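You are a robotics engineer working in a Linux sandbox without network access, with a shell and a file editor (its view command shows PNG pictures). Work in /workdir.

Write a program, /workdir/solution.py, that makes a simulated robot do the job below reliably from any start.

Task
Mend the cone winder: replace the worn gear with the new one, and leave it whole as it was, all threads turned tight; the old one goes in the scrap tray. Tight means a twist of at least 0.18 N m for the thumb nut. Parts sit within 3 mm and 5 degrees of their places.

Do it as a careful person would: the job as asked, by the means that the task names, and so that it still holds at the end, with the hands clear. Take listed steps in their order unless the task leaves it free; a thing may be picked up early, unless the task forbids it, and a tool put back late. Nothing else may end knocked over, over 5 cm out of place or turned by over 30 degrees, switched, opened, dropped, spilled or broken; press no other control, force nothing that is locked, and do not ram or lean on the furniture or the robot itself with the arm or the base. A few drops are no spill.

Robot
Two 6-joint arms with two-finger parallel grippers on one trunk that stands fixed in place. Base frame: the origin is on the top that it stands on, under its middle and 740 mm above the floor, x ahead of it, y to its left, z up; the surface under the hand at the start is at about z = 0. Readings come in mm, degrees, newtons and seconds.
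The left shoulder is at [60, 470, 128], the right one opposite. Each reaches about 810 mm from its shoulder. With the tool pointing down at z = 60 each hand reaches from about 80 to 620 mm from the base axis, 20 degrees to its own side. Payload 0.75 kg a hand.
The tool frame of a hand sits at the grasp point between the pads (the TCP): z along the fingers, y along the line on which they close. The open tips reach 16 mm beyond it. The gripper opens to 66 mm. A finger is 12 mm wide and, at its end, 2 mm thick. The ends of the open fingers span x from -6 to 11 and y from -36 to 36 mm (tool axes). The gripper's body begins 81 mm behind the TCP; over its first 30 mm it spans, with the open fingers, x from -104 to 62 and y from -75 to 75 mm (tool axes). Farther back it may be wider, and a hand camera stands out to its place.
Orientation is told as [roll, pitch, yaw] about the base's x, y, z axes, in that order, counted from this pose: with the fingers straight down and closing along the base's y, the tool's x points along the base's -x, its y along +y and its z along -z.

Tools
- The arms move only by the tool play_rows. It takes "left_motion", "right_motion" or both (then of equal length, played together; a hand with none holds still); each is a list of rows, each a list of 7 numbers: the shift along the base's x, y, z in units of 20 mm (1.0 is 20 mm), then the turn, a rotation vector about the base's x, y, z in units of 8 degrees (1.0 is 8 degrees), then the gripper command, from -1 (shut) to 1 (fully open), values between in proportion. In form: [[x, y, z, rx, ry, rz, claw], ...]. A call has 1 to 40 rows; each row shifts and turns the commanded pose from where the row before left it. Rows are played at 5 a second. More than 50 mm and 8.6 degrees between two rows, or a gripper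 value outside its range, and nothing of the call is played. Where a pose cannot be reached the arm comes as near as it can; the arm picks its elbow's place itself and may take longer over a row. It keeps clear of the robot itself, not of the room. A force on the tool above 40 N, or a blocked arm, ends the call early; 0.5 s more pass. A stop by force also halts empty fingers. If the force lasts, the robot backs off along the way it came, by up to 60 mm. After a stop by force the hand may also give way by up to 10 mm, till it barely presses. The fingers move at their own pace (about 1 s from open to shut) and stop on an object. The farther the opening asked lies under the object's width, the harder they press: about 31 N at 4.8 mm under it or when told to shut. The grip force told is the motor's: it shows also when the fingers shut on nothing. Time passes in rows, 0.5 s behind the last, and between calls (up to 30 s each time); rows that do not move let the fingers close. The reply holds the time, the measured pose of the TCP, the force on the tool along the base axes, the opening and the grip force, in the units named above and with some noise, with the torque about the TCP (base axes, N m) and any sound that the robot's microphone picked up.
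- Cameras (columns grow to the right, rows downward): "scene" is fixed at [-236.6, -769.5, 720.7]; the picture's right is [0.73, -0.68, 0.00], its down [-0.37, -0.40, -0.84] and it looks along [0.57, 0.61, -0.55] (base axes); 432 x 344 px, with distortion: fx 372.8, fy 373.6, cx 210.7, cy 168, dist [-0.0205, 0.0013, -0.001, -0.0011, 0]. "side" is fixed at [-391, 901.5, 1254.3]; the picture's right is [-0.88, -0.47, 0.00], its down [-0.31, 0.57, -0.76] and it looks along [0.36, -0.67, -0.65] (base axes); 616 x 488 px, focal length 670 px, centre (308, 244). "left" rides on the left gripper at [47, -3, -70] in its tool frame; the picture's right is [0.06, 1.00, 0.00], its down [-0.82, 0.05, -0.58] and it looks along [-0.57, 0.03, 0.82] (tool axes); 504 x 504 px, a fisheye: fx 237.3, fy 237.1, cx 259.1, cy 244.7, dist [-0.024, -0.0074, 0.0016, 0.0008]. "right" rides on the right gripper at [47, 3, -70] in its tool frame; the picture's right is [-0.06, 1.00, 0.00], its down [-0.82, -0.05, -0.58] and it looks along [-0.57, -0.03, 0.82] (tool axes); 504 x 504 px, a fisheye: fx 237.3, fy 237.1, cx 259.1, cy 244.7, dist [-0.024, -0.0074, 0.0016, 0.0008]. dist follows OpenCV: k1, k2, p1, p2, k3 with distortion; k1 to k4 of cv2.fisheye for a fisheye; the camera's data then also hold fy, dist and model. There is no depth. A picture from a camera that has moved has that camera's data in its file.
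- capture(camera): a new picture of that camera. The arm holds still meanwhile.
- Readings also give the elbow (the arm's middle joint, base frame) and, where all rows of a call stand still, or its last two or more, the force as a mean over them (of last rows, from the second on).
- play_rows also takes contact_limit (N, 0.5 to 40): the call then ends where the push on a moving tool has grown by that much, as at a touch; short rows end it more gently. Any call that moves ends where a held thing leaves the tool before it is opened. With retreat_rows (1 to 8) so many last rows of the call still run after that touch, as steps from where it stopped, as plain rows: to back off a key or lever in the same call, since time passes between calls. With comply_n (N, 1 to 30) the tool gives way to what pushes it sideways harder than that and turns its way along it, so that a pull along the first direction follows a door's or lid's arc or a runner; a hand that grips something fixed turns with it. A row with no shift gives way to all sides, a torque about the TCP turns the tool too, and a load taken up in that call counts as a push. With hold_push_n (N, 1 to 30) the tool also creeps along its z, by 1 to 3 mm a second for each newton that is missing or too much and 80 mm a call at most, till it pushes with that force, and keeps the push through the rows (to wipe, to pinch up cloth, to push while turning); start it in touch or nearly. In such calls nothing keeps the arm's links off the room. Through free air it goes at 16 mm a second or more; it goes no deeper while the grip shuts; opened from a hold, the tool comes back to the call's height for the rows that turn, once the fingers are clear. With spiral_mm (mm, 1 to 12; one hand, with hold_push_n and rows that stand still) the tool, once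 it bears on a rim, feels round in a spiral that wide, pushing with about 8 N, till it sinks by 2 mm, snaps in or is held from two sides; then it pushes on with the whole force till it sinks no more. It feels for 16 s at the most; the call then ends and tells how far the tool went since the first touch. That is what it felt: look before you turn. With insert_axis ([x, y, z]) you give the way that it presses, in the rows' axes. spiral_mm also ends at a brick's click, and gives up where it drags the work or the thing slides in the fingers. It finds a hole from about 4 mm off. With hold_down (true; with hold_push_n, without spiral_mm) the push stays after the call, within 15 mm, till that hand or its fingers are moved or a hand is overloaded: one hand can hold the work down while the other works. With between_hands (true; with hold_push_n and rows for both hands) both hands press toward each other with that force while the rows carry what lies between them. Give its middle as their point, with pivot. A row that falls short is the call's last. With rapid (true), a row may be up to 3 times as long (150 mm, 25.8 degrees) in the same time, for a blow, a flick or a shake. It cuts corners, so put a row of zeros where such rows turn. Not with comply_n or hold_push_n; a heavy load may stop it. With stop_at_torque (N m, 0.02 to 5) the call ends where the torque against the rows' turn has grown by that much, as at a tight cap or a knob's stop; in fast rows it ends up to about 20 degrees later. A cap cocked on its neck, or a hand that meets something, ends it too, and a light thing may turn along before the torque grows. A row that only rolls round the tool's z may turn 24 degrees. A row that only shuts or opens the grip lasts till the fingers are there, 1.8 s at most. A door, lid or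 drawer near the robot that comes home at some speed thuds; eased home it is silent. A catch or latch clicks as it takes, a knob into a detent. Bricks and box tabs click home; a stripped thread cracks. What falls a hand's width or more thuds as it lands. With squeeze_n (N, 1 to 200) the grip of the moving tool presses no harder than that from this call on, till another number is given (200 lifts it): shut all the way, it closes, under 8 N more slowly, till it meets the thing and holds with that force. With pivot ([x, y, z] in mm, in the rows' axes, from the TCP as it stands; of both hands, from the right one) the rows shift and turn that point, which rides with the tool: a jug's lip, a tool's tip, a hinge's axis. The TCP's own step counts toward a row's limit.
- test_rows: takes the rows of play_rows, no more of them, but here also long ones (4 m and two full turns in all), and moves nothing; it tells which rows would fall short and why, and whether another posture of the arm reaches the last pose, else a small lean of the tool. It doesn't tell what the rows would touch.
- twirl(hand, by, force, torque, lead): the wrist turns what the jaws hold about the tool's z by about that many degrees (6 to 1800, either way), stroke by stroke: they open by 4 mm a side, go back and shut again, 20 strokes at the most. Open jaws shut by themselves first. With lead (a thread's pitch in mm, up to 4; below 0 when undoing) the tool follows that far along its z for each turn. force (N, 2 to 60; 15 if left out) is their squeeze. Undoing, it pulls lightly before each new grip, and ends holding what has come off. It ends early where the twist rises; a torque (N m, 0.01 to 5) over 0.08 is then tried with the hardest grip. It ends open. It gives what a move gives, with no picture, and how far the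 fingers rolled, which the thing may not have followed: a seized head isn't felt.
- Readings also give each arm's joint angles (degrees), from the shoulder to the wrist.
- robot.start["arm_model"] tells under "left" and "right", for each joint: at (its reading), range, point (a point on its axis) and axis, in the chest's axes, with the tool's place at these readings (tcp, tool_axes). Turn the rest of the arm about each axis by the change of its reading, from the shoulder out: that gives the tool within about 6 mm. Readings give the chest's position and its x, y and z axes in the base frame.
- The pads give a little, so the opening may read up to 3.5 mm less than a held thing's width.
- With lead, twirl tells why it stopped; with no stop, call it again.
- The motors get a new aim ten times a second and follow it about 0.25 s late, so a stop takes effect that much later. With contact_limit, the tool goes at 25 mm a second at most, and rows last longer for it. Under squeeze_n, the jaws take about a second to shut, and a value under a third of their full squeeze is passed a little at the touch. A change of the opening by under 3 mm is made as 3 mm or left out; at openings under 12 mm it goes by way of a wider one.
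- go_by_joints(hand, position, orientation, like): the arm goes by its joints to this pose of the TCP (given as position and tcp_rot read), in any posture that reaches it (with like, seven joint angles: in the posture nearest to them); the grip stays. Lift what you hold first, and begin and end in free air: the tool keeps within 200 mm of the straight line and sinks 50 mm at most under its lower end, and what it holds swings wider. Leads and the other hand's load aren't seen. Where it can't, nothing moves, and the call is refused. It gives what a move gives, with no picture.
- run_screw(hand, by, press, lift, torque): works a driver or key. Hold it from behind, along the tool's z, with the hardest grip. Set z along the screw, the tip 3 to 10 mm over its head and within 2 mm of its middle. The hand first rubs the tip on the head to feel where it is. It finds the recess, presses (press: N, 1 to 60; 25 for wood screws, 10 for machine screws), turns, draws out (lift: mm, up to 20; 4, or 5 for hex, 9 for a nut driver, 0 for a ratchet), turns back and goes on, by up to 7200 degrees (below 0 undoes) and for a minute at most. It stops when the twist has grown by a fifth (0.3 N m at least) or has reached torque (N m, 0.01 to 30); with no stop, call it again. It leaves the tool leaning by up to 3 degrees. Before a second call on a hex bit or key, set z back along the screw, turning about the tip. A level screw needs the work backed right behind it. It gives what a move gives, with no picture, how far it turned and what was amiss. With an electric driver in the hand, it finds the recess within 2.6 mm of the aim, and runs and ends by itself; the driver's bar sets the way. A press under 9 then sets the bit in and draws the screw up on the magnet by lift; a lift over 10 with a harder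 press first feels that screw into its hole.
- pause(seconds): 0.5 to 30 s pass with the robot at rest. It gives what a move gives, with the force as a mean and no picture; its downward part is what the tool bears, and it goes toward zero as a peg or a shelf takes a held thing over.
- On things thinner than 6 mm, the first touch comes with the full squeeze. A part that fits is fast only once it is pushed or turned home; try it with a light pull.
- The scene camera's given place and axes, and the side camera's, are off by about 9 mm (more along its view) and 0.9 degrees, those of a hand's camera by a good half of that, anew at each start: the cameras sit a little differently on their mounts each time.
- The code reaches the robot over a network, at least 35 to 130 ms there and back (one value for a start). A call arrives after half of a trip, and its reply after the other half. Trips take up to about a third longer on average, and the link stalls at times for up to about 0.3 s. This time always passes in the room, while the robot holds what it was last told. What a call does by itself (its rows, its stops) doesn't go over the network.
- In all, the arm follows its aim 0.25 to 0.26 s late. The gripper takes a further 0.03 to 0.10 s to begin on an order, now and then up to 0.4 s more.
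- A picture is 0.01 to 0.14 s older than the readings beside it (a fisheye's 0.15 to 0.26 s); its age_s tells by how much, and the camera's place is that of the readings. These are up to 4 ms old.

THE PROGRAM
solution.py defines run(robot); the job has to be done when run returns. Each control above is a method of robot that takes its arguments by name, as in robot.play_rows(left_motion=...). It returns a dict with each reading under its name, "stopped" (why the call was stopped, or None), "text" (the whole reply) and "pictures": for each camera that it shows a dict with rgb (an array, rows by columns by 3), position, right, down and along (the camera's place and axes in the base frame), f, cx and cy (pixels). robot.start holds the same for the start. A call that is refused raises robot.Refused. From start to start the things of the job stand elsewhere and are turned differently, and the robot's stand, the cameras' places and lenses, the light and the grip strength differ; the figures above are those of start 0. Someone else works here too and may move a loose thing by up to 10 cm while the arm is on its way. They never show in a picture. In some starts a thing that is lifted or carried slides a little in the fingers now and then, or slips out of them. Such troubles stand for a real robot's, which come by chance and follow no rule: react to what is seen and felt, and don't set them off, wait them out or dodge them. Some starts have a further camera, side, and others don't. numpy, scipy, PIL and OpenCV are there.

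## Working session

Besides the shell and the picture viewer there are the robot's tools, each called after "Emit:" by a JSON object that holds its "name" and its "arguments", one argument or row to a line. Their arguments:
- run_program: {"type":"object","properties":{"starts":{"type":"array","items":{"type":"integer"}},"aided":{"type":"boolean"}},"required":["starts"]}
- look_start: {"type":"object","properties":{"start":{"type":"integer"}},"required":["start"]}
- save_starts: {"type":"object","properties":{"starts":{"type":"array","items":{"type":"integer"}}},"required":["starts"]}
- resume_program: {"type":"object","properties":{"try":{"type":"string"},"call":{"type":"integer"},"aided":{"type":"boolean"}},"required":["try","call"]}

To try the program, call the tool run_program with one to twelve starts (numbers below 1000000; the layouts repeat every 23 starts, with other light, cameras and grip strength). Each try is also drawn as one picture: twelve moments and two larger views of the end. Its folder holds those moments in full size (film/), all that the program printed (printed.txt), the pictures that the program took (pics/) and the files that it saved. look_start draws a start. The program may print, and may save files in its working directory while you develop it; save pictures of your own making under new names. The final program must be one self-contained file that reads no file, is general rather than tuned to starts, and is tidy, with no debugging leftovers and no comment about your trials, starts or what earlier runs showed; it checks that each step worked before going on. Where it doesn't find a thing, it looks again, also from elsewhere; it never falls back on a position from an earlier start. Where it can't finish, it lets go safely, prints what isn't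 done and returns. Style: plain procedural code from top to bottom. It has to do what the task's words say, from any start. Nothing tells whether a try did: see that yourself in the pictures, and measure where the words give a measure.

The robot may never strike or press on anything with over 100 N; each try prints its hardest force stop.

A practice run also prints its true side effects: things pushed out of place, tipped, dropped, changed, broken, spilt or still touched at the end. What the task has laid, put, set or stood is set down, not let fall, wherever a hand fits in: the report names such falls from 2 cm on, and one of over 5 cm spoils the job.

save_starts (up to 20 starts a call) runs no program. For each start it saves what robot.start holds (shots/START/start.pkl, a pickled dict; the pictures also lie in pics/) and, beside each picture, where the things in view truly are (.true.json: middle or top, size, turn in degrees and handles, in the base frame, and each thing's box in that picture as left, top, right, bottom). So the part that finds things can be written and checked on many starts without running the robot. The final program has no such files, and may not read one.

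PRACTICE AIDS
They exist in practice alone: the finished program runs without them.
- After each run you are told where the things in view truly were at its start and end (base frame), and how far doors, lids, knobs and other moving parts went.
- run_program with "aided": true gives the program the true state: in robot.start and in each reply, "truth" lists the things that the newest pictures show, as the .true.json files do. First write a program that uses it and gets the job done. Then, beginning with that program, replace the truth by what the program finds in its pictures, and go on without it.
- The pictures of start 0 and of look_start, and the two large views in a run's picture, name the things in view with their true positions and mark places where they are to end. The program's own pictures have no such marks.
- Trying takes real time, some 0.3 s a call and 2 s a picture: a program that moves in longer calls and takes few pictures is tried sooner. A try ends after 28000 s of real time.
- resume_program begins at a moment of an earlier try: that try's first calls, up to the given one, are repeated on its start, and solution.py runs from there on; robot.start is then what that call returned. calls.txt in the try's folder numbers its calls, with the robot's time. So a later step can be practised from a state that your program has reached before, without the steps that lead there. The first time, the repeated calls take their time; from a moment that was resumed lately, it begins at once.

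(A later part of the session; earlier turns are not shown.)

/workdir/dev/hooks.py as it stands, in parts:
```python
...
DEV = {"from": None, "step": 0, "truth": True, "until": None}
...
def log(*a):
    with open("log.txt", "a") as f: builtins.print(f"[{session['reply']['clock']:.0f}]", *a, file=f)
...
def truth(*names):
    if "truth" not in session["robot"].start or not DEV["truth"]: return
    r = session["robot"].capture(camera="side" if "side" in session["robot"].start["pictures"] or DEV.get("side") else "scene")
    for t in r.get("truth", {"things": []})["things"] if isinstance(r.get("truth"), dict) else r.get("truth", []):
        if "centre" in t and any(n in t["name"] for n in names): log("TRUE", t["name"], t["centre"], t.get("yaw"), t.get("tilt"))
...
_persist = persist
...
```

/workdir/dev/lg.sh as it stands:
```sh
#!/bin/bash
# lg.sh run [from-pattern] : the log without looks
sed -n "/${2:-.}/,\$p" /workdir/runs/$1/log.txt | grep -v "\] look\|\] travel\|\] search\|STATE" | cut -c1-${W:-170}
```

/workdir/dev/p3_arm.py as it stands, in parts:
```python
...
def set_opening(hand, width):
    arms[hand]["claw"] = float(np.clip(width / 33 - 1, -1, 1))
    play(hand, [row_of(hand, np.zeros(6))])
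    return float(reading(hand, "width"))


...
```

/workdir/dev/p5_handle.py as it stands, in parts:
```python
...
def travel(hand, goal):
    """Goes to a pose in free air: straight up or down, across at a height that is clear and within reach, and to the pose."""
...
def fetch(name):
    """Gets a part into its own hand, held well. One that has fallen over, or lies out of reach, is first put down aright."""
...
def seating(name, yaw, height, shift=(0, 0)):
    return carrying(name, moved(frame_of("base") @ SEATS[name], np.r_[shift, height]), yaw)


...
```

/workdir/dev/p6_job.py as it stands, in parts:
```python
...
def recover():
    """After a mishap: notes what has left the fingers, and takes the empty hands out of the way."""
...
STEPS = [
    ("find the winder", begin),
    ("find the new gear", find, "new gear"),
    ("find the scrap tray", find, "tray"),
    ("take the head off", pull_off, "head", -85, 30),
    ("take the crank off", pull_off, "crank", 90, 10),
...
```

```bash
cd /workdir && cat dev/p6_job.py; cat dev/mk.sh dev/lost.py dev/drop.py dev/final.py
```

```text
# ---------------------------------------------------------------- the steps of the job


def begin():
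    """Finds the winder and calibrates both arms on it."""
    seated = ["worn gear", "bridge", "nut", "head", "crank"]
    session.update({"untouched": set(seated[1:]), "errors": np.zeros(39), "sightings": [], "drift": 0.03, "last seen": {}})
    parts.update({name: {"on": "room", "pose": np.eye(4)} for name in ("board", "base")})
    parts.update({name: {"on": "base", "pose": SEATS[name]} for name in seated})
    winder = guess_winder(list(session["robot"].start["pictures"].values()), pose((260, 20, 0)), 180, np.arange(-30, 31, 5))
    for arm in arms.values():
        arm.update({"frame": inv(winder), "first frame": inv(winder), "offsets": np.zeros(6), "grip": GRIPS["nut"][0]})
    go("left", down((60, 230, 215)))
    get_bearings("right", [down((20, -70, 200)), down((20, -70, 190), -45), down((0, -90, 190), -85, 25),
                           down((0, -70, 185), 60), down((0, -80, 185), 170)])
    stand_aside("right")
    get_bearings("left", [down((20, 40, 215)), down((0, 60, 190), -100), down((20, 60, 190), 45), down((0, 40, 175), 85, 20)])


def steady_winder(hand):
    """Presses the winder down by its nut, since it is light enough to come up with what is pulled off it."""
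    local = tips((0, 4, 84.6), 85, 20) if hand == "left" else tips((0, -4, 85.5), -85, 35)
    set_opening(hand, 16)
    travel(hand, raised(frame_of("base") @ local, 18))
    look(hand)
    arrive(hand, raised(frame_of("base") @ local, 3), TIP, across=1.5, along=2)
    if not touch_down(hand, frame_of("base") @ local):
        raise Mishap(f"the {hand} hand did not meet the nut")
    follow(hand, [hand_pose(hand)] * 2, free=False, force=(0, 0, -12))
    status(hand, "steady")


def pull_off(name, yaw, pitch):
    """Pulls the head or the crank off its shaft and stands it on the board."""
    hand, helper, grip = HAND_FOR[name], other(HAND_FOR[name]), GRIPS[name][0]
    find(name)
    if place_of(name) == "base":
        if size(hand_pose(hand)[:2, 3]) < 170:
            stand_aside(hand)
        steady_winder(helper)
        close_on(hand, name, grip, holding(grip, yaw, pitch))
        start = hand_pose(hand)
        for force in (12, 18, 24, 30):
            if lower(hand, raised(start, 26), 5, force=force * Z) > -8:
                break
        status(hand, "pull")
        relax(hand)
        check_grip(hand, name)
        if height_over_seat(name) < LOOSE[name]:
            let_go(hand, name, "base")
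            raise Mishap(f"the {name} does not come off")
        relax(helper)
        go(helper, hand_pose(helper) @ pose(-60 * Z), speed=14)
        stand_aside(helper)
    park(take(name), name)


STROKE = 330  # degrees by which the wrist turns the nut at a time
PITCH = 1.25  # mm by which it moves along its thread in a full turn


def nut_yaw(hand, wrist):
    """The yaw of a hand over the nut whose last joint is at this angle, counted clockwise."""
    goal = frame_of("base") @ SEATS["nut"] @ holding(GRIPS["nut"][0], 0)
    return arms[hand]["spin"] * joints_for(hand, goal, ELBOW_UP)[5] + yaw_of(goal) - wrist


def grip_seated_nut(hand, wrist):
    """Shuts the fingers on the nut on its pin, with the wrist at this angle."""
    grip, yaw = GRIPS["nut"][0], nut_yaw(hand, wrist)

    def goal():
        return pose(frame_of("nut")[:3, 3]) @ holding(grip, yaw)

    set_opening(hand, grip.opening)
    near = size(apply(hand_pose(hand), TIP) - apply(goal(), TIP)) < 8
    if near:
        roll(hand, wrist - arms[hand]["spin"] * arms[hand]["q"][5])
    else:
        travel(hand, raised(goal(), 25))
    pic = look(hand)
    _, share, T = max((fit_seated(pic, "nut", 0, height) for height in (0, 2.5, 5, 7.5)), key=lambda found: found[0])
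    log("nut at", _, round(share, 2), off_seat("nut", T), round(height_over_seat("nut"), 1))
    if share < 0.4:
        lose("nut")
        raise Mishap("the nut is not on its pin")
    if share > 0.65:
        parts["nut"]["pose"] = raised(SEATS["nut"], np.clip(off_seat("nut", T)[2], 0, LOOSE["nut"]))
    (trim if near else arrive)(hand, goal(), TIP, across=0.9, along=1.8, about=5)
    shut(hand, "nut", grip)


def turn_nut(hand, angle):
    """Turns the nut on its pin, clockwise if the angle is above 0. Returns the twist in N m that it then resists with,
    which includes the wrist's own friction of up to 0.1."""
    stopped = twist(hand, angle, TIP)
    if stopped:
        raise Mishap(f"the nut did not turn ({stopped})")
    parts["nut"]["pose"] = raised(SEATS["nut"], np.clip(height_over_seat("nut") - angle / 360 * PITCH, 0, LOOSE["nut"]))
    session["drift"] = SHOVED
    DEV.setdefault("twists", []).append(round(float(-reading(hand, "moment") @ read_pose(hand)[:3, 2]), 2))
    return -reading(hand, "moment") @ read_pose(hand)[:3, 2]


def follows_a_pull(hand, start):
    """Whether what the hand holds comes up from where the hand had this pose, when it is pulled lightly."""
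    relax(hand)
    sink(hand, -10)
    status(hand, "pull")
    relax(hand)
    return hand_pose(hand)[2, 3] > start[2, 3] + 4


def take_nut_off(hand):
    """Undoes the nut stroke by stroke till it follows a light pull, and stands it on the board."""
    find("nut")
    make_way(hand, "nut")
    for _ in range(12):
        if place_of("nut") != "base":
            return park(take("nut"), "nut")
        grip_seated_nut(hand, STROKE / 2)
        start, held = hand_pose(hand), inv(hand_pose(hand)) @ frame_of("nut")
        for _ in range(3):
            turn_nut(hand, -STROKE / 3)
            status(hand, "twisted")
            if height_over_seat("nut") > LOOSE["nut"] - 1.5 and follows_a_pull(hand, start):
                parts["nut"] = {"on": hand, "pose": moved(held, -held[1, 3] * Y)}
                break
        relax(hand)
    raise Mishap("the nut does not come off")


def start_nut(hand):
    """Sets the nut on its pin and gives it the first turn."""
    fetch("nut")
    thread("nut", nut_yaw(hand, -STROKE / 2))
    relax(hand)
    sink(hand, 2)
    start = hand_pose(hand)
    stopped = twist(hand, STROKE, apply(parts["nut"]["pose"], GRIPS["nut"][0].centre), stop_at_torque=0.25)
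    status(hand, "twisted"); truth("nut")
    if stopped:
        roll(hand, -STROKE / 2 - arms[hand]["spin"] * arms[hand]["q"][5])
    if follows_a_pull(hand, start):
        park(take("nut"), "nut")
        raise Mishap("the nut did not take the thread")
    parts["nut"] = {"on": "base", "pose": raised(SEATS["nut"], LOOSE["nut"] - PITCH)}


def tighten_nut(hand):
    """Turns the nut on in small steps, till the fingers are about to slip over its flutes. Returns whether it came tight."""
    grip_seated_nut(hand, 0)
    twists = [0.0]
    while len(twists) < 24 and sorted(twists)[-2:][0] < 0.38:
        twists.append(turn_nut(hand, 2))
    log("tighten", np.array(twists)); DEV["twists"] = []
    relax(hand)
    return sorted(twists)[-2] > 0.31


def put_nut_on(hand):
    """Runs the nut down in short steps, so that the fingers do not slip far when it bears, and then turns it tight."""
    find("nut")
    make_way(hand, "nut")
    if place_of("nut") != "base":
        start_nut(hand)
    for _ in range(12):
        grip_seated_nut(hand, -STROKE / 2)
        DEV["twists"] = []
        bears = any(turn_nut(hand, 20) > 0.22 for _ in range(STROKE // 20))
        status(hand, f"twisted {DEV['twists']}")
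        relax(hand)
        if bears and tighten_nut(hand):
            return leave_seated("nut")
    raise Mishap("the nut does not come tight")


def press_on(name):
    """Presses the head or the crank onto its shaft, harder and harder till it snaps home."""
    hand, snaps = HAND_FOR[name], session["snaps"]
    find(name)
    make_way(hand, name)
    choice = place_of(name) == "base" and choose_grip(hand, name)
    if choice:
        close_on(hand, name, *choice)
    else:
        fetch(name)
        thread(name, USUAL_YAW[hand])
    for force in range(6, 55, 6):
        snapped = session["snaps"] > snaps
        lower(hand, seating(name, USUAL_YAW[hand], 0), 3, force=-force * Z)
        status(hand, f"press {force} {height_over_seat(name):.1f}")
        if snapped or size(reading(hand, "force")) > 31:
            break
    if session["snaps"] == snaps and follows_a_pull(hand, hand_pose(hand)):
        raise Mishap(f"the {name} did not snap home")
    leave_seated(name)


def take_bridge_off(hand):
    """Lifts the bridge off and rests it on the board. The hand stays on it till it goes back."""
    fetch("bridge")
    set_down(hand, "bridge", parking_place(hand, "bridge", np.eye(4)))
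    relax(hand)


def is_scrapped():
    middle = apply(inv(frame_of("tray")), middle_of("worn gear", frame_of("worn gear")))
    return np.abs(middle[:2]).max() < 25 and middle[2] < 28


def scrap_worn_gear(hand):
    find("worn gear")
    find("tray")
    if place_of("worn gear") == "room" and is_scrapped() and not choose_grip(hand, "worn gear"):
        return
    fetch("worn gear")
    if not locate(hand, "tray"):
        raise Mishap("the tray was not found")
    set_down(hand, "worn gear", carrying("worn gear", frame_of("tray") @ pose(4 * Z), USUAL_YAW[hand]), "tray")
    let_go(hand, "worn gear", "room")
    if not (confirm(look(hand), "worn gear") and is_scrapped()):
        raise Mishap("the worn gear is not seen in the tray")


def fit_loose(name):
    """Puts the new gear or the bridge in its place."""
    hand = HAND_FOR[name]
    fetch(name)
    thread(name, USUAL_YAW[hand])
    for height in np.arange(ENTRIES[name] - 12, 3, -12):
        lower(hand, seating(name, USUAL_YAW[hand], height))
    touch_down(hand, seating(name, USUAL_YAW[hand], 0))
    status(hand, f"in {height_over_seat(name):.1f}")
    if height_over_seat(name) > 5:
        raise Mishap(f"the {name} does not go down")
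    leave_seated(name)


def finish(hand):
    """Makes sure that the worn gear is still in the tray, and takes the hands away."""
    make_way(hand, "tray")
    if not (locate(hand, "tray") and locate(hand, "worn gear") and is_scrapped()):
        scrap_worn_gear(hand)
    stand_aside(hand)


# ---------------------------------------------------------------- the job


def recover():
    """After a mishap: notes what has left the fingers, and takes the empty hands out of the way."""
    for hand in HANDS:
        relax(hand)
        if has_dropped(hand):
            lose(load_of(hand))
    for hand in sorted(HANDS, key=lambda hand: -hand_pose(hand)[2, 3]):
        if not load_of(hand):
            set_opening(hand, arms[hand]["grip"].opening)
            if hand_pose(hand)[2, 3] < 170:
                lower(hand, raised(hand_pose(hand), 30), 8)
            stand_aside(hand)


def persist(step, *arguments):
    """Does a step, going on from wherever a mishap leaves it."""
    for attempt in range(8):
        try:
            if attempt:
                recover()
            return step(*arguments)
        except (Mishap, session["robot"].Refused, ValueError, cv2.error) as trouble:
            print(f"Mishap: {trouble}")
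    raise Unfinished("it went wrong too often")


def give_up():
    """Puts down what the hands hold and takes them away, as far as that can be done."""
    for hand in HANDS:
        for action in (recover, lambda: load_of(hand) and park(hand, load_of(hand)), lambda: stand_aside(hand)):
            try:
                action()
            except Exception as trouble:
                print(f"While letting go: {trouble}")


STEPS = [
    ("find the winder", begin),
    ("find the new gear", find, "new gear"),
    ("find the scrap tray", find, "tray"),
    ("take the head off", pull_off, "head", -85, 30),
    ("take the crank off", pull_off, "crank", 90, 10),
    ("take the nut off", take_nut_off, "left"),
    ("take the bridge off", take_bridge_off, "left"),
    ("put the worn gear in the tray", scrap_worn_gear, "right"),
    ("put the new gear in", fit_loose, "new gear"),
    ("put the bridge back", fit_loose, "bridge"),
    ("put the nut back and turn it tight", put_nut_on, "left"),
    ("put the head back", press_on, "head"),
    ("put the crank back", press_on, "crank"),
    ("check the tray and take the hands away", finish, "right"),
]


def run(robot):
    session.update(robot=robot, reply=robot.start, snaps=0)
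    for hand in HANDS:
        set_up_arm(hand)
    for number, (_, step, *arguments) in enumerate(STEPS):
        try:
            persist(step, *arguments)
        except Exception as trouble:
            give_up()
            print(f"Stopped, as {trouble}. Not done: " + "; ".join(title for title, *_ in STEPS[number:]) + ".")
            return
    print("The cone winder is mended, and the worn gear is in the scrap tray.")
#!/bin/bash
# mk.sh [extra.py ...]; env FROM="run step", UNTIL=step
cd /workdir; cat dev/p1_vision.py dev/p2_shapes.py dev/p3_arm.py dev/p4_look.py dev/p5_handle.py dev/p6_job.py dev/hooks.py > solution.py
if [ -n "$FROM" ]; then set -- "$@"; r=${FROM% *}; s=${FROM#* }; echo "DEV['from'] = ('$r', $s)" >> solution.py
  t=$(grep "STATE $s " runs/$r/log.txt | awk '{print $4}'); echo "resume $r call $(awk -v t=$t '$2<=t+0.051{n=$1}END{print n}' runs/$r/calls.txt)"; fi
if [ -n "$UNTIL" ]; then echo "DEV['until'] = $UNTIL" >> solution.py; fi
for f in "$@"; do cat $f >> solution.py; done
python3 -m py_compile solution.py && rm -rf __pycache__
_load_state = load_state
def load_state(robot, path):
    _load_state(robot, path)
    use("pause", seconds=0.5); use("pause", seconds=0.5)
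    for h in HANDS:
        swing(h, hand_pose(h)); set_opening(h, 66)
    lose(DEV.get("lost", "bridge"))
import zlib
_follow = follow
def follow(hand, poses, **options):
    if "plan" not in DEV:
        rng = np.random.default_rng(zlib.crc32(session["robot"].start["pictures"]["left"]["rgb"].tobytes()))
        DEV["plan"] = DEV.get("given") or {int(s): float(np.exp(rng.uniform(np.log(15), np.log(260)))) for s in rng.choice(range(4, 14), DEV.get("drops", 3), replace=False)}
        log("PLAN", DEV["plan"])
    step = DEV["step"]
    if load_of(hand) and step in DEV["plan"] and not has_dropped(hand) and not (step in (8, 9) and hand == "left"):
        at = hand_pose(hand)
        for n, T in enumerate(poses):
            DEV["plan"][step] -= size(T[:3, 3] - at[:3, 3]); at = T
            if DEV["plan"][step] < 0:
                del DEV["plan"][step]
                _follow(hand, poses[:n + 1], **options)
                name = load_of(hand); log("DROP", name, middle_of(name, frame_of(name)))
                set_opening(hand, 66); set_opening(hand, 0); truth(name.split()[0] if "gear" in name else name)
                return _follow(hand, poses[n:], **options)
    return _follow(hand, poses, **options)
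import re
s=''.join(open(f'/workdir/dev/{f}.py').read() for f in ('p1_vision','p2_shapes','p3_arm','p4_look','p5_handle','p6_job'))
out=[l for l in s.split('\n') if not re.match(r'\s*(log\(|keep\(|status\(|truth\(|DEV\b)',l)]
s='\n'.join(out)
assert not re.search(r'(?<![.\w])(log|keep|status|truth)\(|DEV',s)
open('/workdir/solution.py','w').write(s)
compile(s,'solution.py','exec')
print(len(out),'lines; longest',max(map(len,out)))
```

```bash
cd /workdir && ls runs/055_start602 runs/055_start602/film runs/055_start602/pics; sed -n 205,320p runs/053_start602/calls.txt | cut -c1-110; cat dev/hooks.py
```

```text
runs/055_start602:
calls.txt
film
film.png
k0896.6_0.pkl
k0912.0_1.pkl
k0924.9_2.pkl
k0927.1_3.pkl
k0935.2_4.pkl
k0936.9_5.pkl
log.txt
pics
printed.txt
solution.py
state_7.pkl
trace.pkl

runs/055_start602/film:
00_417s.png
01_439s.png
02_490s.png
03_526s.png
04_561s.png
05_603s.png
06_681s.png
07_724s.png
08_768s.png
09_821s.png
10_912s.png
11_941s.png

runs/055_start602/pics:
377_left.json
377_left.png
380_left.json
380_left.png
383_left.json
383_left.png
385_left.json
385_left.png
391_left.json
391_left.png
393_left.json
393_left.png
205 411.2 s play_rows
206 412.0 s go_by_joints
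207 412.4 s capture
208 414.2 s play_rows
209 415.4 s play_rows
210 416.1 s play_rows
211 417.1 s play_rows
212 418.6 s play_rows
213 419.6 s play_rows
214 428.4 s play_rows
215 431.4 s play_rows
216 431.8 s capture
217 433.4 s play_rows
218 433.8 s capture
219 435.5 s play_rows
220 437.1 s play_rows
221 438.2 s play_rows
222 439.4 s play_rows
223 440.9 s play_rows
224 443.1 s play_rows
225 443.6 s capture
226 446.3 s play_rows
227 447.1 s play_rows
228 447.8 s play_rows
229 449.2 s play_rows
230 450.5 s play_rows
231 452.3 s play_rows
232 456.7 s play_rows
233 457.5 s go_by_joints
234 458.4 s play_rows
235 463.1 s play_rows
236 463.5 s capture
237 475.3 s play_rows
238 475.7 s capture
239 488.8 s play_rows
240 489.3 s capture
241 500.4 s play_rows
242 500.8 s capture
243 510.8 s play_rows
244 511.2 s capture
245 524.8 s play_rows
246 525.3 s capture
247 535.5 s play_rows
248 535.9 s capture
249 547.9 s play_rows
250 548.4 s capture
251 559.1 s play_rows
252 559.5 s capture
253 572.0 s play_rows
254 572.4 s capture
255 585.3 s play_rows
256 585.7 s capture
257 601.3 s play_rows
258 602.4 s play_rows
259 602.9 s capture
260 619.3 s play_rows
261 619.8 s capture
262 627.9 s play_rows
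263 628.4 s capture
264 639.9 s play_rows
265 640.3 s capture
266 657.1 s play_rows
267 663.6 s play_rows
268 664.1 s capture
269 679.6 s play_rows
270 684.4 s play_rows
271 684.8 s capture
272 694.6 s play_rows
273 695.0 s capture
274 707.4 s play_rows
275 707.9 s capture
276 722.4 s play_rows
277 722.8 s capture
278 729.7 s play_rows
279 730.5 s go_by_joints
280 731.4 s play_rows
281 741.0 s play_rows
282 746.2 s play_rows
283 746.6 s capture
284 766.8 s play_rows
285 773.0 s play_rows
286 773.7 s go_by_joints
287 774.1 s capture
288 786.5 s play_rows
289 787.0 s capture
290 798.2 s play_rows
291 798.6 s capture
292 819.2 s play_rows
293 823.2 s play_rows
294 823.6 s capture
295 848.1 s play_rows
296 854.0 s play_rows
297 854.5 s capture
298 856.1 s play_rows
299 858.5 s play_rows
300 859.0 s capture
301 861.4 s play_rows
302 861.8 s capture
303 864.5 s play_rows
304 866.0 s play_rows
305 867.8 s play_rows
306 869.3 s play_rows
307 870.9 s play_rows
308 872.2 s play_rows
309 873.4 s play_rows
310 874.1 s play_rows
311 874.9 s play_rows
312 875.8 s play_rows
313 876.6 s play_rows
314 878.4 s play_rows
315 884.4 s play_rows
316 885.4 s play_rows
317 890.5 s play_rows
318 890.9 s capture
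319 902.0 s play_rows
320 902.5 s capture


import pickle
np.set_printoptions(precision=2, suppress=True, linewidth=200)
KEPT = []
DEV = {"from": None, "step": 0, "truth": True, "until": None}
import builtins
def log(*a):
    with open("log.txt", "a") as f: builtins.print(f"[{session['reply']['clock']:.0f}]", *a, file=f)
def print(*a):
    log(*a); builtins.print(f"[{session['reply']['clock']:.0f}]", str(a[0])[:150])
def keep(pic):
    n = len(KEPT); KEPT.append(n)
    d = {k: v for k, v in pic.items() if k not in ("image", "fingers", "rgb")}
    d["png"] = cv2.imencode(".png", pic["rgb"])[1]
    d["width"] = float(reading(pic["hand"], "width")); d["parts"] = {k: dict(v) for k, v in parts.items()}; d["clock"] = session["reply"]["clock"]
    d["widths"] = {h: float(reading(h, "width")) for h in HANDS}; d["untouched"] = set(session["untouched"]); d["q"] = arms[pic["hand"]]["q"]; d["hands"] = {h: hand_pose(h) for h in HANDS}; d["truth"] = session["reply"].get("truth")
    pickle.dump(d, open(f"k{session['reply']['clock']:06.1f}_{n}.pkl", "wb"))
def status(hand, tag=""):
    r = session["reply"]; T = hand_pose(hand)
    log(tag, hand, T[:3, 3], turn_of(T @ inv(DOWN)), "F", r[hand + "_force"], "M", r[hand + "_moment"], "w", r[hand + "_width"], r[hand + "_grasp_force"], r["stopped"], [l for l in r["text"].split("\n") if not l.startswith(("left_", "right_", "chest", "clock", "left joints", "right joints", "truth"))])
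def truth(*names):
    if "truth" not in session["robot"].start or not DEV["truth"]: return
    r = session["robot"].capture(camera="side" if "side" in session["robot"].start["pictures"] or DEV.get("side") else "scene")
    for t in r.get("truth", {"things": []})["things"] if isinstance(r.get("truth"), dict) else r.get("truth", []):
        if "centre" in t and any(n in t["name"] for n in names): log("TRUE", t["name"], t["centre"], t.get("yaw"), t.get("tilt"))
def save_state(tag):
    pickle.dump(({h: {**a, "grip": tuple(a["grip"])} for h, a in arms.items()}, parts, {k: v for k, v in session.items() if k not in ("robot", "reply")}), open(f"state_{tag}.pkl", "wb")); log("STATE", tag, session["reply"]["clock"])
TRACE = []
_use = use
def use(tool, **arguments):
    r = _use(tool, **arguments)
    TRACE.append({"tool": tool, "args": arguments, "reply": {k: v for k, v in r.items() if k not in ("pictures", "truth")}, "q": {h: arms[h]["q"].copy() for h in HANDS}, "true": {h: hand_pose(h) for h in HANDS}, "aim": {h: arms[h]["aim"].copy() for h in HANDS}})
    return r
def save_trace():
    pickle.dump((TRACE, {h: {**a, "grip": None} for h, a in arms.items()}), open("trace.pkl", "wb"))
def load_state(robot, path):
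    session.update(robot=robot, reply=robot.start)
    a, p, *s = pickle.load(open(path, "rb")); arms.update(a); parts.update(p); session.update(*s)
    for h in HANDS: arms[h]["grip"] = Grip(*arms[h]["grip"])
_persist = persist
def persist(step, *arguments):
    DEV["step"] += 1
    if DEV["from"] and DEV["step"] <= DEV["from"][1]: return
    if DEV["until"] and DEV["step"] > DEV["until"]: return
    if step is not begin: log("STEP", DEV["step"], step.__name__, *arguments)
    _persist(step, *arguments); save_state(DEV["step"])
_run = run
def run(robot):
    global set_up_arm
    if DEV["from"]:
        set_up_arm = lambda h: h == "right" and load_state(robot, f"/workdir/runs/{DEV['from'][0]}/state_{DEV['from'][1]}.pkl")
    try: _run(robot)
    finally: save_trace()
def mean_force(hand):
    play(hand, [row_of(hand, np.zeros(6))] * 3); return session["reply"].get(hand + "_mean force")
```

```bash
cd /workdir && W=170 dev/lg.sh 053_start602 "STEP 7" | head -70
```

```text
[419] STEP 7 take_bridge_off left
[437] trim 1 [0.93 0.01 0.39] [-0.12  0.24  0.95 -0.02]
[438] shut bridge left [-2.06 27.06 74.57] [ 0.06 -0.29 88.86] F [1.6, -2.0, 1.7] M [0.06, 0.06, 0.02] w 29.4 33.1 None []
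[443] grip bridge 249 0.94 [ 0.56  0.25 -0.18 -0.01  0.21 -0.11] 0
[446] Mishap: the left arm was stopped on its way (stopped in row 5 (left hand): the held thing left the tool; the commanded pose is now the measured one)
[463] slid 99 0.6305732484076433
[475] slid 139 0.634703196347032
[489] slid 95 0.46798029556650245
[500] slid 129 0.6262135922330098
[511] slid 97 0.49489795918367346
[525] slid 76 0.33480176211453744
[536] slid 78 0.29770992366412213
[548] slid 65 0.49242424242424243
[559] slid 42 0.5526315789473685
[572] slid 88 0.45595854922279794
[585] slid 28 0.10294117647058823
[602] slid 20 0.08888888888888889
[628] slid 113 0.40213523131672596
[640] slid 17 0.07834101382488479
[664] slid 23 0.08712121212121213
[684] slid 0 0.0
[695] slid 81 0.6982758620689655
[707] nudged bridge 19 0.06 33 0.12 [-5.31  1.47  0.58  0.81 -0.2   1.33]
[707] confirm bridge 19 0.06 [ 36.27 162.58  39.56] [23.6   0.3  52.21] [ 0.1   0.84 -0.41 -1.28  0.04 -0.31]
[707] slid 92 0.5227272727272727
[746] slid 138 0.6
[774] slid 152 0.5846153846153846
[786] slid 149 0.5797665369649806
[798] slid 123 0.6119402985074627
[823] slid 142 0.71
[823] Looking from elsewhere, as the right hand has no clear way
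[854] nudged bridge 91 0.65 93 0.66 [ 0.02  0.25  0.   -0.05 -0.18  0.02]
[854] confirm bridge 91 0.65 [ 1.13 -0.68 80.57] [ 2.01  0.53 57.26] [ 0.32 -0.56  0.43 -0.06  0.58  0.13]
[858] nudged bridge 186 0.65 186 0.65 [ 0.11  0.62  0.23 -0.19 -0.48  0.02]
[858] confirm bridge 186 0.65 [ 0.5   1.7  79.28] [ 2.14 -0.3  57.26] [-0.63  2.38 -1.3   0.82  0.12 -0.3 ]
[861] nudged bridge 172 0.62 171 0.62 [-0.01 -0.02 -0.01  0.    0.04 -0.  ]
[861] confirm bridge 172 0.62 [ 0.21  1.34 78.72] [ 2.1   0.02 57.26] [-0.29 -0.36 -0.55 -0.33 -0.04 -0.03]
[871] trim 4 [0.18 0.44 0.35] [0.62 0.19 0.19 0.35]
[872] shut bridge right [ 7.69 17.37 96.  ] [ -1.3    1.17 -91.64] F [3.9, 3.6, 0.1] M [-0.06, -0.1, 0.13] w 9.4 32.6 None []
[873] Mishap: the fingers shut to 9 mm on the bridge
[890] slid 72 0.44171779141104295
[902] slid 96 0.35294117647058826
[914] slid 66 0.39285714285714285
[928] slid 68 0.34517766497461927
[942] slid 68 0.31627906976744186
[953] slid 33 0.11743772241992882
[966] slid 78 0.3786407766990291
[980] slid 99 0.33221476510067116
[996] slid 94 0.34057971014492755
[1009] slid 92 0.5609756097560976
[1021] slid 21 0.065625
[1033] slid 28 0.13270142180094788
[1046] slid 8 0.23529411764705882
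[1058] slid 65 0.4140127388535032
[1072] slid 16 0.07766990291262135
[1096] slid 22 0.11282051282051282
[1118] slid 0 0.0
[1128] slid 9 0.23684210526315788
[1139] slid 17 0.1559633027522936
[1166] slid 83 0.3458333333333333
[1177] slid 94 0.3715415019762846
[1191] slid 60 0.30456852791878175
[1205] slid 100 0.4132231404958678
[1218] slid 75 0.2918287937743191
[1234] slid 76 0.4418604651162791
[1248] slid 81 0.3932038834951456
[1261] slid 73 0.2931726907630522
[1275] slid 91 0.6066666666666667
[1287] slid 34 0.12099644128113879
[1298] slid 27 0.08359133126934984
```

View /workdir/runs/055_start602/film.png

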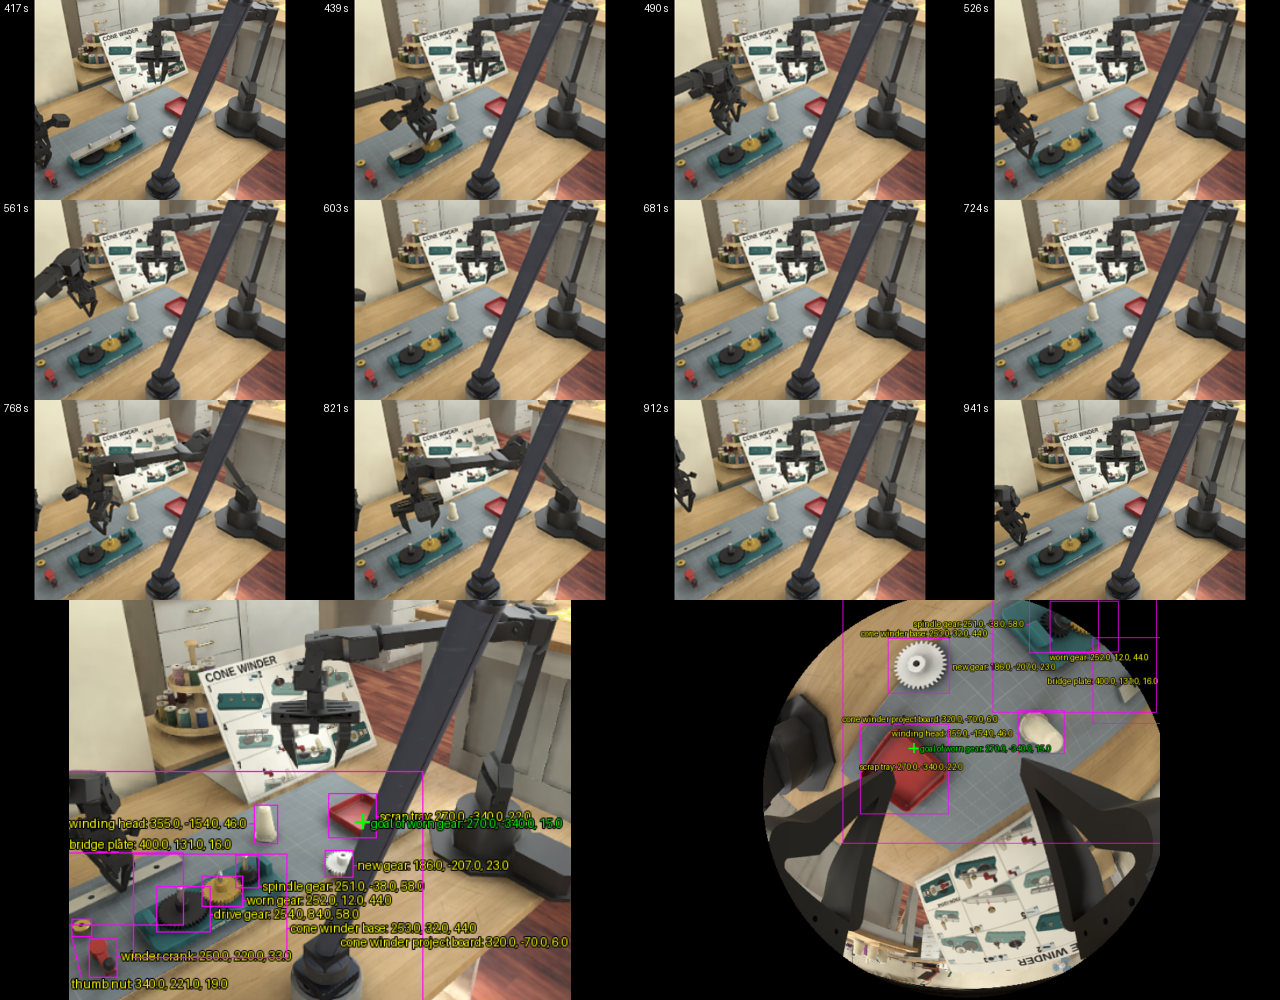

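```bash
cd /workdir && cat > dev/bdrop.py <<'EOF'
_take_bridge_off = take_bridge_off
def carry_and_drop(shift):
    fetch("bridge")
    travel("left", seating("bridge", 90, 36, shift))
    log("DROP", shift)
    set_opening("left", 66); set_opening("left", 0); truth("bridge")
    recover()
def bridge_trials(hand):
    for shift in DEV.get("shifts", [(7, 6), (10, 8), (14, 10), (24, 16), (40, 30), (-9, 6)]):
        _persist(carry_and_drop, shift)
        _persist(_take_bridge_off, hand); truth("bridge", "base")
STEPS[6] = ("take the bridge off", bridge_trials, "left")
EOF
FROM="053_start602 6" UNTIL=7 dev/mk.sh dev/bdrop.py
```

```text
resume 053_start602 call 212
```

Emit:
{"name": "resume_program", "arguments": {
  "try": "053_start602",
  "call": 212,
  "aided": true
}}

```text
start 602: the program ran to its end; ended at 923 s after 269 calls; force stops 0; side effects: none; picture: runs/056_start602/film.png
truly, at the start (base frame, mm): drive gear middle [255.0, 82.0, 58.0], turned -90.0 degrees; spindle gear middle [255.0, -40.0, 58.0], turned -90.0 degrees; new gear middle [186.0, -207.0, 23.0], turned 177.0 degrees; bridge plate middle [255.0, 30.0, 62.0], turned -90.0 degrees; thumb nut middle [255.0, 10.0, 75.0], turned -90.0 degrees; winding head middle [255.0, -40.0, 104.0], turned -90.0 degrees; winder crank middle [255.0, 99.0, 96.0], turned -90.0 degrees; worn gear middle [255.0, 10.0, 44.0], turned -84.0 degrees; scrap tray top [270.0, -340.0, 15.0], turned -90.0 degrees; cone winder base middle [255.0, 30.0, 44.0], turned -90.0 degrees; cone winder project board middle [320.0, -70.0, 6.0], turned -90.0 degrees; scrap tray middle [270.0, -340.0, 22.0], turned -90.0 degrees; paper tape roll middle [650.0, 220.0, 8.0], turned -90.0 degrees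; blue t-shirt middle [422.0, 421.0, 34.0], its own corners (two of the hem, then the upper outer ends) [[422.0, 352.0, 2.0], [422.0, 409.0, 1.0], [516.0, 450.0, 1.0], [340.0, 362.0, 5.0]], the middle of its top edge [427.0, 512.0, 2.0], 21% lying open; cone winder leaflet middle [586.0, -409.0, 133.0], turned -89.0 degrees
truly, at the end (base frame, mm): drive gear middle [254.0, 84.0, 58.0], turned -87.0 degrees; spindle gear middle [251.0, -38.0, 58.0], turned -92.0 degrees; new gear middle [186.0, -207.0, 23.0], turned 177.0 degrees; bridge plate middle [157.0, 38.0, 5.0], turned -89.0 degrees; thumb nut middle [340.0, 221.0, 19.0], turned -136.0 degrees; winding head middle [355.0, -154.0, 46.0], turned -93.0 degrees; winder crank middle [250.0, 220.0, 33.0], turned -1.0 degrees; worn gear middle [252.0, 12.0, 44.0], turned -84.0 degrees; scrap tray top [270.0, -340.0, 15.0], turned -90.0 degrees; scrap tray middle [270.0, -340.0, 22.0], turned -90.0 degrees; cone winder project board middle [320.0, -70.0, 6.0], turned -90.0 degrees; cone winder base middle [253.0, 32.0, 44.0], turned -91.0 degrees; blue t-shirt middle [422.0, 421.0, 34.0], its own corners (two of the hem, then the upper outer ends) [[422.0, 352.0, 2.0], [422.0, 409.0, 1.0], [516.0, 450.0, 1.0], [340.0, 362.0, 5.0]], the middle of its top edge [427.0, 512.0, 2.0], 21% lying open; cone winder leaflet middle [586.0, -409.0, 133.0], turned -89.0 degrees; ribbon reel middle [640.0, 315.0, 11.0], turned -20.0 degrees; paper tape roll middle [650.0, 220.0, 8.0], turned -90.0 degrees
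[661] Looking from elsewhere, as the way is out of the left arm's reach
[923] Stopped, as neither hand can get at the bridge. Not done: take the bridge off; put the worn gear in the tray; put the new gear in; put the bridge back
```

```bash
cd /workdir && W=190 dev/lg.sh 056_start602 | grep -v "^\[[0-9]*\] \(trim\|grip\)" | head -120
```

```text
[419] STEP 7 bridge_trials left
[443] shut bridge left [-2.22 27.87 75.01] [-0.02 -0.36 89.06] F [-0.5, 0.4, -0.2] M [-0.06, -0.06, -0.04] w 29.4 33.6 None []
[450] DROP (7, 6)
[453] TRUE bridge plate [348.0, 35.0, 16.0] -92.0 0
[469] slid 278 0.9455782312925171 [96.4  24.82 13.33] [ 0.03  1.   -0.  ] [-0.5   0.02  0.86]
[483] nudged bridge 178 0.66 323 1.0 [-3.07  0.46  2.68 -0.15 36.03  0.39]
[483] confirm bridge 323 1.0 [91.69  5.07 11.21] [ 6.86 -0.3  56.89] [-6.59  0.32  2.09  1.27 37.18  0.05]
[489] confirm bridge 291 1.0 [92.27  4.95 11.11] [ 2.57  0.03 57.24] [ 0.58 -0.12 -0.1  -0.33 -4.3   0.05]
[491] confirm bridge 280 1.0 [92.51  4.89 11.07] [ 2.56 -0.   57.24] [ 0.24 -0.05 -0.04  0.03 -0.01 -0.02]
[497] shut bridge left [94.22 29.78 29.98] [ 1.7   2.4  88.52] F [-1.5, 1.2, 0.8] M [0.0, -0.03, 0.01] w 29.5 33.2 None []
[505] down bridge left [144.72 125.78  29.01] [ 0.14  0.29 90.06] F [-3.7, 4.8, 18.6] M [0.1, 0.23, -0.04] w 29.4 33.5 None []
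[506] TRUE bridge plate [400.0, 131.0, 16.0] -90.0 0
[506] TRUE cone winder base [253.0, 32.0, 44.0] -91.0 0
[512] DROP (10, 8)
[515] TRUE bridge plate [347.0, 38.0, 16.0] -93.0 0
[531] slid 276 0.9452054794520548 [95.25 28.18 13.98] [ 0.05  1.   -0.  ] [-0.52  0.02  0.85]
[545] nudged bridge 227 0.7 320 0.99 [-2.98  0.19  0.81  1.67 35.62 -0.03]
[545] confirm bridge 320 0.99 [90.4   8.26 11.31] [ 6.92 -0.3  56.88] [-6.48  0.17  1.51  1.74 38.17  0.01]
[551] confirm bridge 295 0.99 [91.12  8.36 10.9 ] [ 3.66 -0.33 57.18] [ 0.71  0.1  -0.41  0.03 -3.28 -0.01]
[553] confirm bridge 281 1.0 [91.    8.04 11.02] [ 3.65 -0.28 57.18] [-0.12 -0.32  0.12 -0.04 -0.01  0.05]
[560] shut bridge left [93.36 33.66 29.3 ] [ 3.17  2.77 87.26] F [-2.0, 0.3, 0.3] M [0.0, -0.06, 0.03] w 29.5 32.8 None []
[568] down bridge left [145.57 126.36  28.21] [ 0.32 -0.01 89.96] F [-1.1, 3.3, 16.7] M [0.14, 0.27, 0.1] w 29.4 32.8 None []
[569] TRUE bridge plate [400.0, 131.0, 16.0] -90.0 0
[569] TRUE cone winder base [253.0, 32.0, 44.0] -91.0 0
[575] DROP (14, 10)
[578] TRUE bridge plate [345.0, 41.0, 16.0] -92.0 0
[595] slid 284 0.9466666666666667 [92.51 31.   15.65] [0.04 1.   0.01] [-0.53  0.01  0.85]
[608] nudged bridge 225 0.69 319 0.98 [-3.07  0.19 -0.36  1.53 36.71 -0.  ]
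[608] confirm bridge 319 0.98 [88.2  11.41 11.1 ] [ 6.89 -0.3  56.88] [-6.15  0.46 -0.24  1.11 39.05  0.05]
[615] confirm bridge 291 0.99 [88.88 11.26 11.04] [ 3.85 -0.22 57.17] [ 0.68 -0.15 -0.06 -0.08 -3.05 -0.01]
[617] confirm bridge 273 0.97 [88.6  11.1  11.17] [ 3.84 -0.22 57.17] [-0.29 -0.16  0.13 -0.   -0.01 -0.  ]
[628] shut bridge left [91.32 36.02 30.85] [ 2.85  3.12 87.63] F [1.2, -2.4, 2.6] M [0.07, 0.01, 0.02] w 29.5 32.7 None []
[636] down bridge left [145.2  126.58  30.87] [ 0.4  -0.08 89.98] F [-1.7, 1.7, 7.0] M [0.13, 0.24, 0.04] w 29.5 32.9 None []
[636] TRUE bridge plate [400.0, 132.0, 16.0] -90.0 2
[636] TRUE cone winder base [253.0, 32.0, 44.0] -91.0 0
[642] DROP (24, 16)
[645] TRUE bridge plate [317.0, 47.0, 25.0] -91.0 41
[661] slid 35 0.13513513513513514 [-260.39   28.2     5.01] [ 0.97  0.24 -0.03] [0.03 0.   1.  ]
[661] Looking from elsewhere, as the way is out of the left arm's reach
[690] slid 321 0.9938080495356038 [62.35 36.88 24.89] [ 0.02  1.   -0.  ] [ 0.67 -0.01  0.75]
[704] confirm bridge 323 1.0 [58.77 16.83 20.88] [38.24 -0.76 42.67] [ 0.08 -0.12 -0.39  0.11  0.07 -0.03]
[711] confirm bridge 286 0.97 [58.99 16.49 22.01] [38.13 -0.38 42.77] [ 0.21 -0.34  1.13 -0.27 -0.15  0.28]
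[714] confirm bridge 279 0.98 [58.92 17.06 21.61] [38.39 -0.53 42.53] [-0.07  0.57 -0.4   0.11  0.36 -0.1 ]
[755] shut bridge left [73.58 44.21 36.04] [28.45 35.55 86.09] F [1.0, 0.1, 9.0] M [0.0, 0.11, -0.02] w 29.4 32.7 None []
[767] down bridge left [148.19 131.8   30.14] [-4.05  1.44 89.48] F [-8.7, 11.5, 21.9] M [0.17, 0.28, -0.11] w 29.5 33.0 None []
[767] TRUE bridge plate [403.0, 135.0, 16.0] -90.0 0
[767] TRUE cone winder base [253.0, 32.0, 44.0] -91.0 0
[773] DROP (40, 30)
[776] TRUE bridge plate [344.0, 63.0, 16.0] -93.0 180
[792] slid 298 1.0 [89.97 53.37 15.18] [0.04 1.   0.01] [-0.08 -0.    1.  ]
[804] confirm bridge 301 0.98 [89.1 33.3 10.6] [-3.43  0.03 57.2 ] [-0.36 -0.1   0.46 -0.26  1.   -0.13]
[808] confirm bridge 287 1.0 [88.55 33.26 11.63] [-0.79  0.22 57.29] [-0.54 -0.05  1.03 -0.19  2.64  0.1 ]
[810] confirm bridge 273 0.99 [88.68 33.08 11.45] [-0.79  0.18 57.29] [ 0.13 -0.18 -0.18  0.03  0.01 -0.03]
[844] shut bridge left [90.17 58.49 27.86] [-0.91 -0.79 88.66] F [1.3, -0.2, 1.4] M [0.08, -0.01, -0.01] w 29.5 32.6 None []
[854] down bridge left [145.34 125.7   33.86] [-0.14 -0.44 90.97] F [-1.7, 2.5, 16.3] M [0.09, 0.06, -0.15] w 29.4 32.3 None []
[855] TRUE bridge plate [400.0, 130.0, 16.0] -89.0 180
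[855] TRUE cone winder base [253.0, 32.0, 44.0] -91.0 0
[861] DROP (-9, 6)
[863] TRUE bridge plate [157.0, 38.0, 5.0] -89.0 180
[880] slid 292 0.9389067524115756 [-101.02   27.81    2.33] [-0.02  1.    0.01] [ 0.32 -0.    0.95]
[897] confirm bridge 300 0.93 [-98.73   8.1   -1.42] [ 9.96 -0.12 56.43] [ 3.45  0.26  1.12 -0.14 -8.76  0.03]
[910] confirm bridge 280 0.86 [-98.59   8.48  -0.95] [ 9.83  0.65 56.45] [ 0.14  0.37  0.48 -0.78 -0.13  0.03]
[923] Stopped, as neither hand can get at the bridge. Not done: take the bridge off; put the worn gear in the tray; put the new gear in; put the bridge back; put the nut back and turn it tig
```

View /workdir/runs/056_start602/film.png

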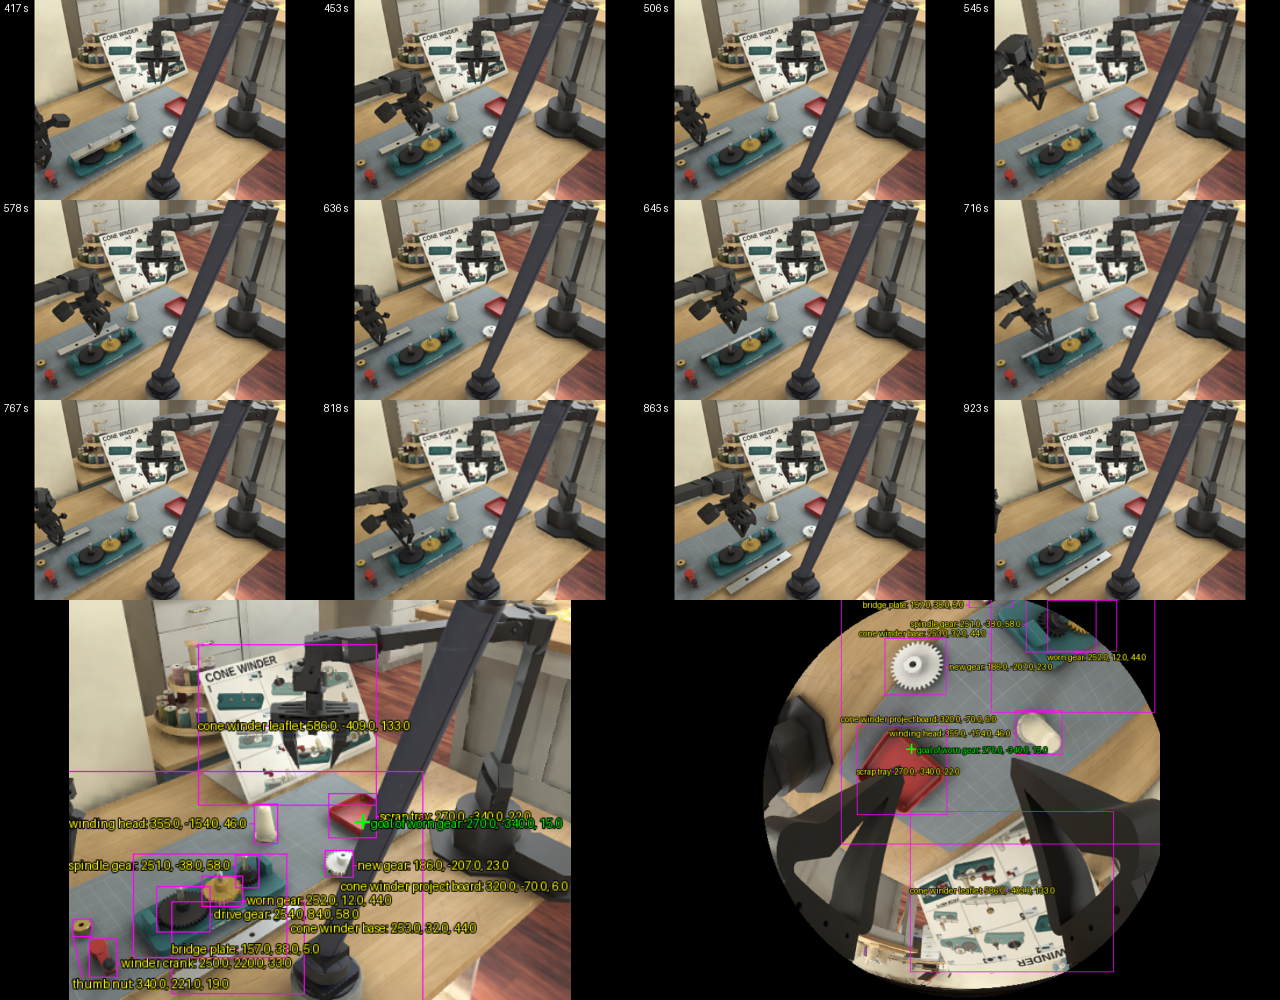

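```bash
cd /workdir && ls runs/056_start602/k*.pkl | tr '\n' ' ' | sed 's#runs/056_start602/##g'; cat dev/e21.py dev/dk.py dev/e23.py
```

```text
k0431.4_0.pkl k0433.5_1.pkl k0448.2_2.pkl k0469.3_3.pkl k0482.8_4.pkl k0488.9_5.pkl k0491.0_6.pkl k0498.9_7.pkl k0501.8_8.pkl k0507.8_9.pkl k0530.7_10.pkl k0544.9_11.pkl k0551.1_12.pkl k0553.3_13.pkl k0561.9_14.pkl k0564.9_15.pkl k0570.8_16.pkl k0594.7_17.pkl k0608.5_18.pkl k0614.6_19.pkl k0617.2_20.pkl k0630.0_21.pkl k0633.1_22.pkl k0638.0_23.pkl k0660.8_24.pkl k0679.4_25.pkl k0690.0_26.pkl k0704.3_27.pkl k0711.3_28.pkl k0713.5_29.pkl k0756.6_30.pkl k0761.1_31.pkl k0769.0_32.pkl k0792.0_33.pkl k0803.9_34.pkl k0808.3_35.pkl k0810.2_36.pkl k0845.6_37.pkl k0849.0_38.pkl k0856.2_39.pkl k0879.7_40.pkl k0896.7_41.pkl k0909.8_42.pkl from dk import *
run=sys.argv[1]; sel=[int(a) for a in sys.argv[2].split(',')]
K=ks(run); K={int(k.split('_')[-1][:-4]):k for k in K}
ims=[loadk(K[i])['rgb'][:,:,::-1] for i in sel]
cols=int(sys.argv[3])
while len(ims)%cols: ims.append(ims[0]*0)
cv2.imwrite('/workdir/v/a1.png',np.vstack([np.hstack(ims[i:i+cols]) for i in range(0,len(ims),cols)]))
import sys; sys.path.insert(0,"/workdir/dev")
from dv import *
import pickle,glob
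for f in ('p2_shapes','p3_arm','p4_look','p5_handle','p6_job'): exec(open(f'/workdir/dev/{f}.py').read())
def loadk(path):
    d=pickle.load(open(path,'rb')); d['rgb']=cv2.imdecode(d['png'],1); d['image']=d['rgb'].astype(np.float32); d['name']=path
    d['fingers']=finger_shape(d['width']); return d
def ks(run): return sorted(glob.glob(f'/workdir/runs/{run}/k*.pkl'))
def plane(pic,T,z,x0,x1,y0,y1,res=0.125):
    xs=np.arange(x0,x1,res); ys=np.arange(y0,y1,res); P=np.stack(np.meshgrid(xs,ys,[z]),-1)[:,:,0]
    return sample(pic['rgb'],project(pic,apply(T,P)))[:,:,::-1].copy()

def log(*a): print(*a)
def keep(p): pass
def enter(p):
    """make the offline state equal to that of picture p"""
    global hand_pose, reading
    parts.clear(); parts.update({k:dict(v) for k,v in p['parts'].items()}); session['untouched']=p.get('seated',p.get('untouched',set()))
    hand_pose=lambda h:p['hands'][h]
    reading=lambda h,n:p['widths'][h]
exec(open("/workdir/dev/dk.py").read())
import time
np.set_printoptions(precision=1, suppress=True, linewidth=200)
def log(*a): pass
run=sys.argv[1]
K={int(k.split('_')[-1][:-4]):k for k in ks(run)}
for i in eval(sys.argv[2]):
    p=loadk(K[i]); enter(p); parts.pop('bridge',None); session['last seen']={}
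    t=time.time(); cam=inv(p['room']); place=(p['hands'][p['hand']]@pose((35,0,0)))[:2,3]
    r=search(p,'bridge',place)
    if r is None: print(i,'none',place); continue
    T=r[2]; c,s,_=fit_lying(p,'bridge',T)
    print(i,round(time.time()-t,1),place,r[0],c,round(s,2),middle_of('bridge',T),'y',T[:3,1]*57.3,'roll',round(np.degrees(np.arctan2(T[0,2],T[2,2]))),flush=True)
```

```bash
cd /workdir && python3 dev/e21.py 056_start602 5,35,7,37,41,42 3
```

```text
(no output)
```

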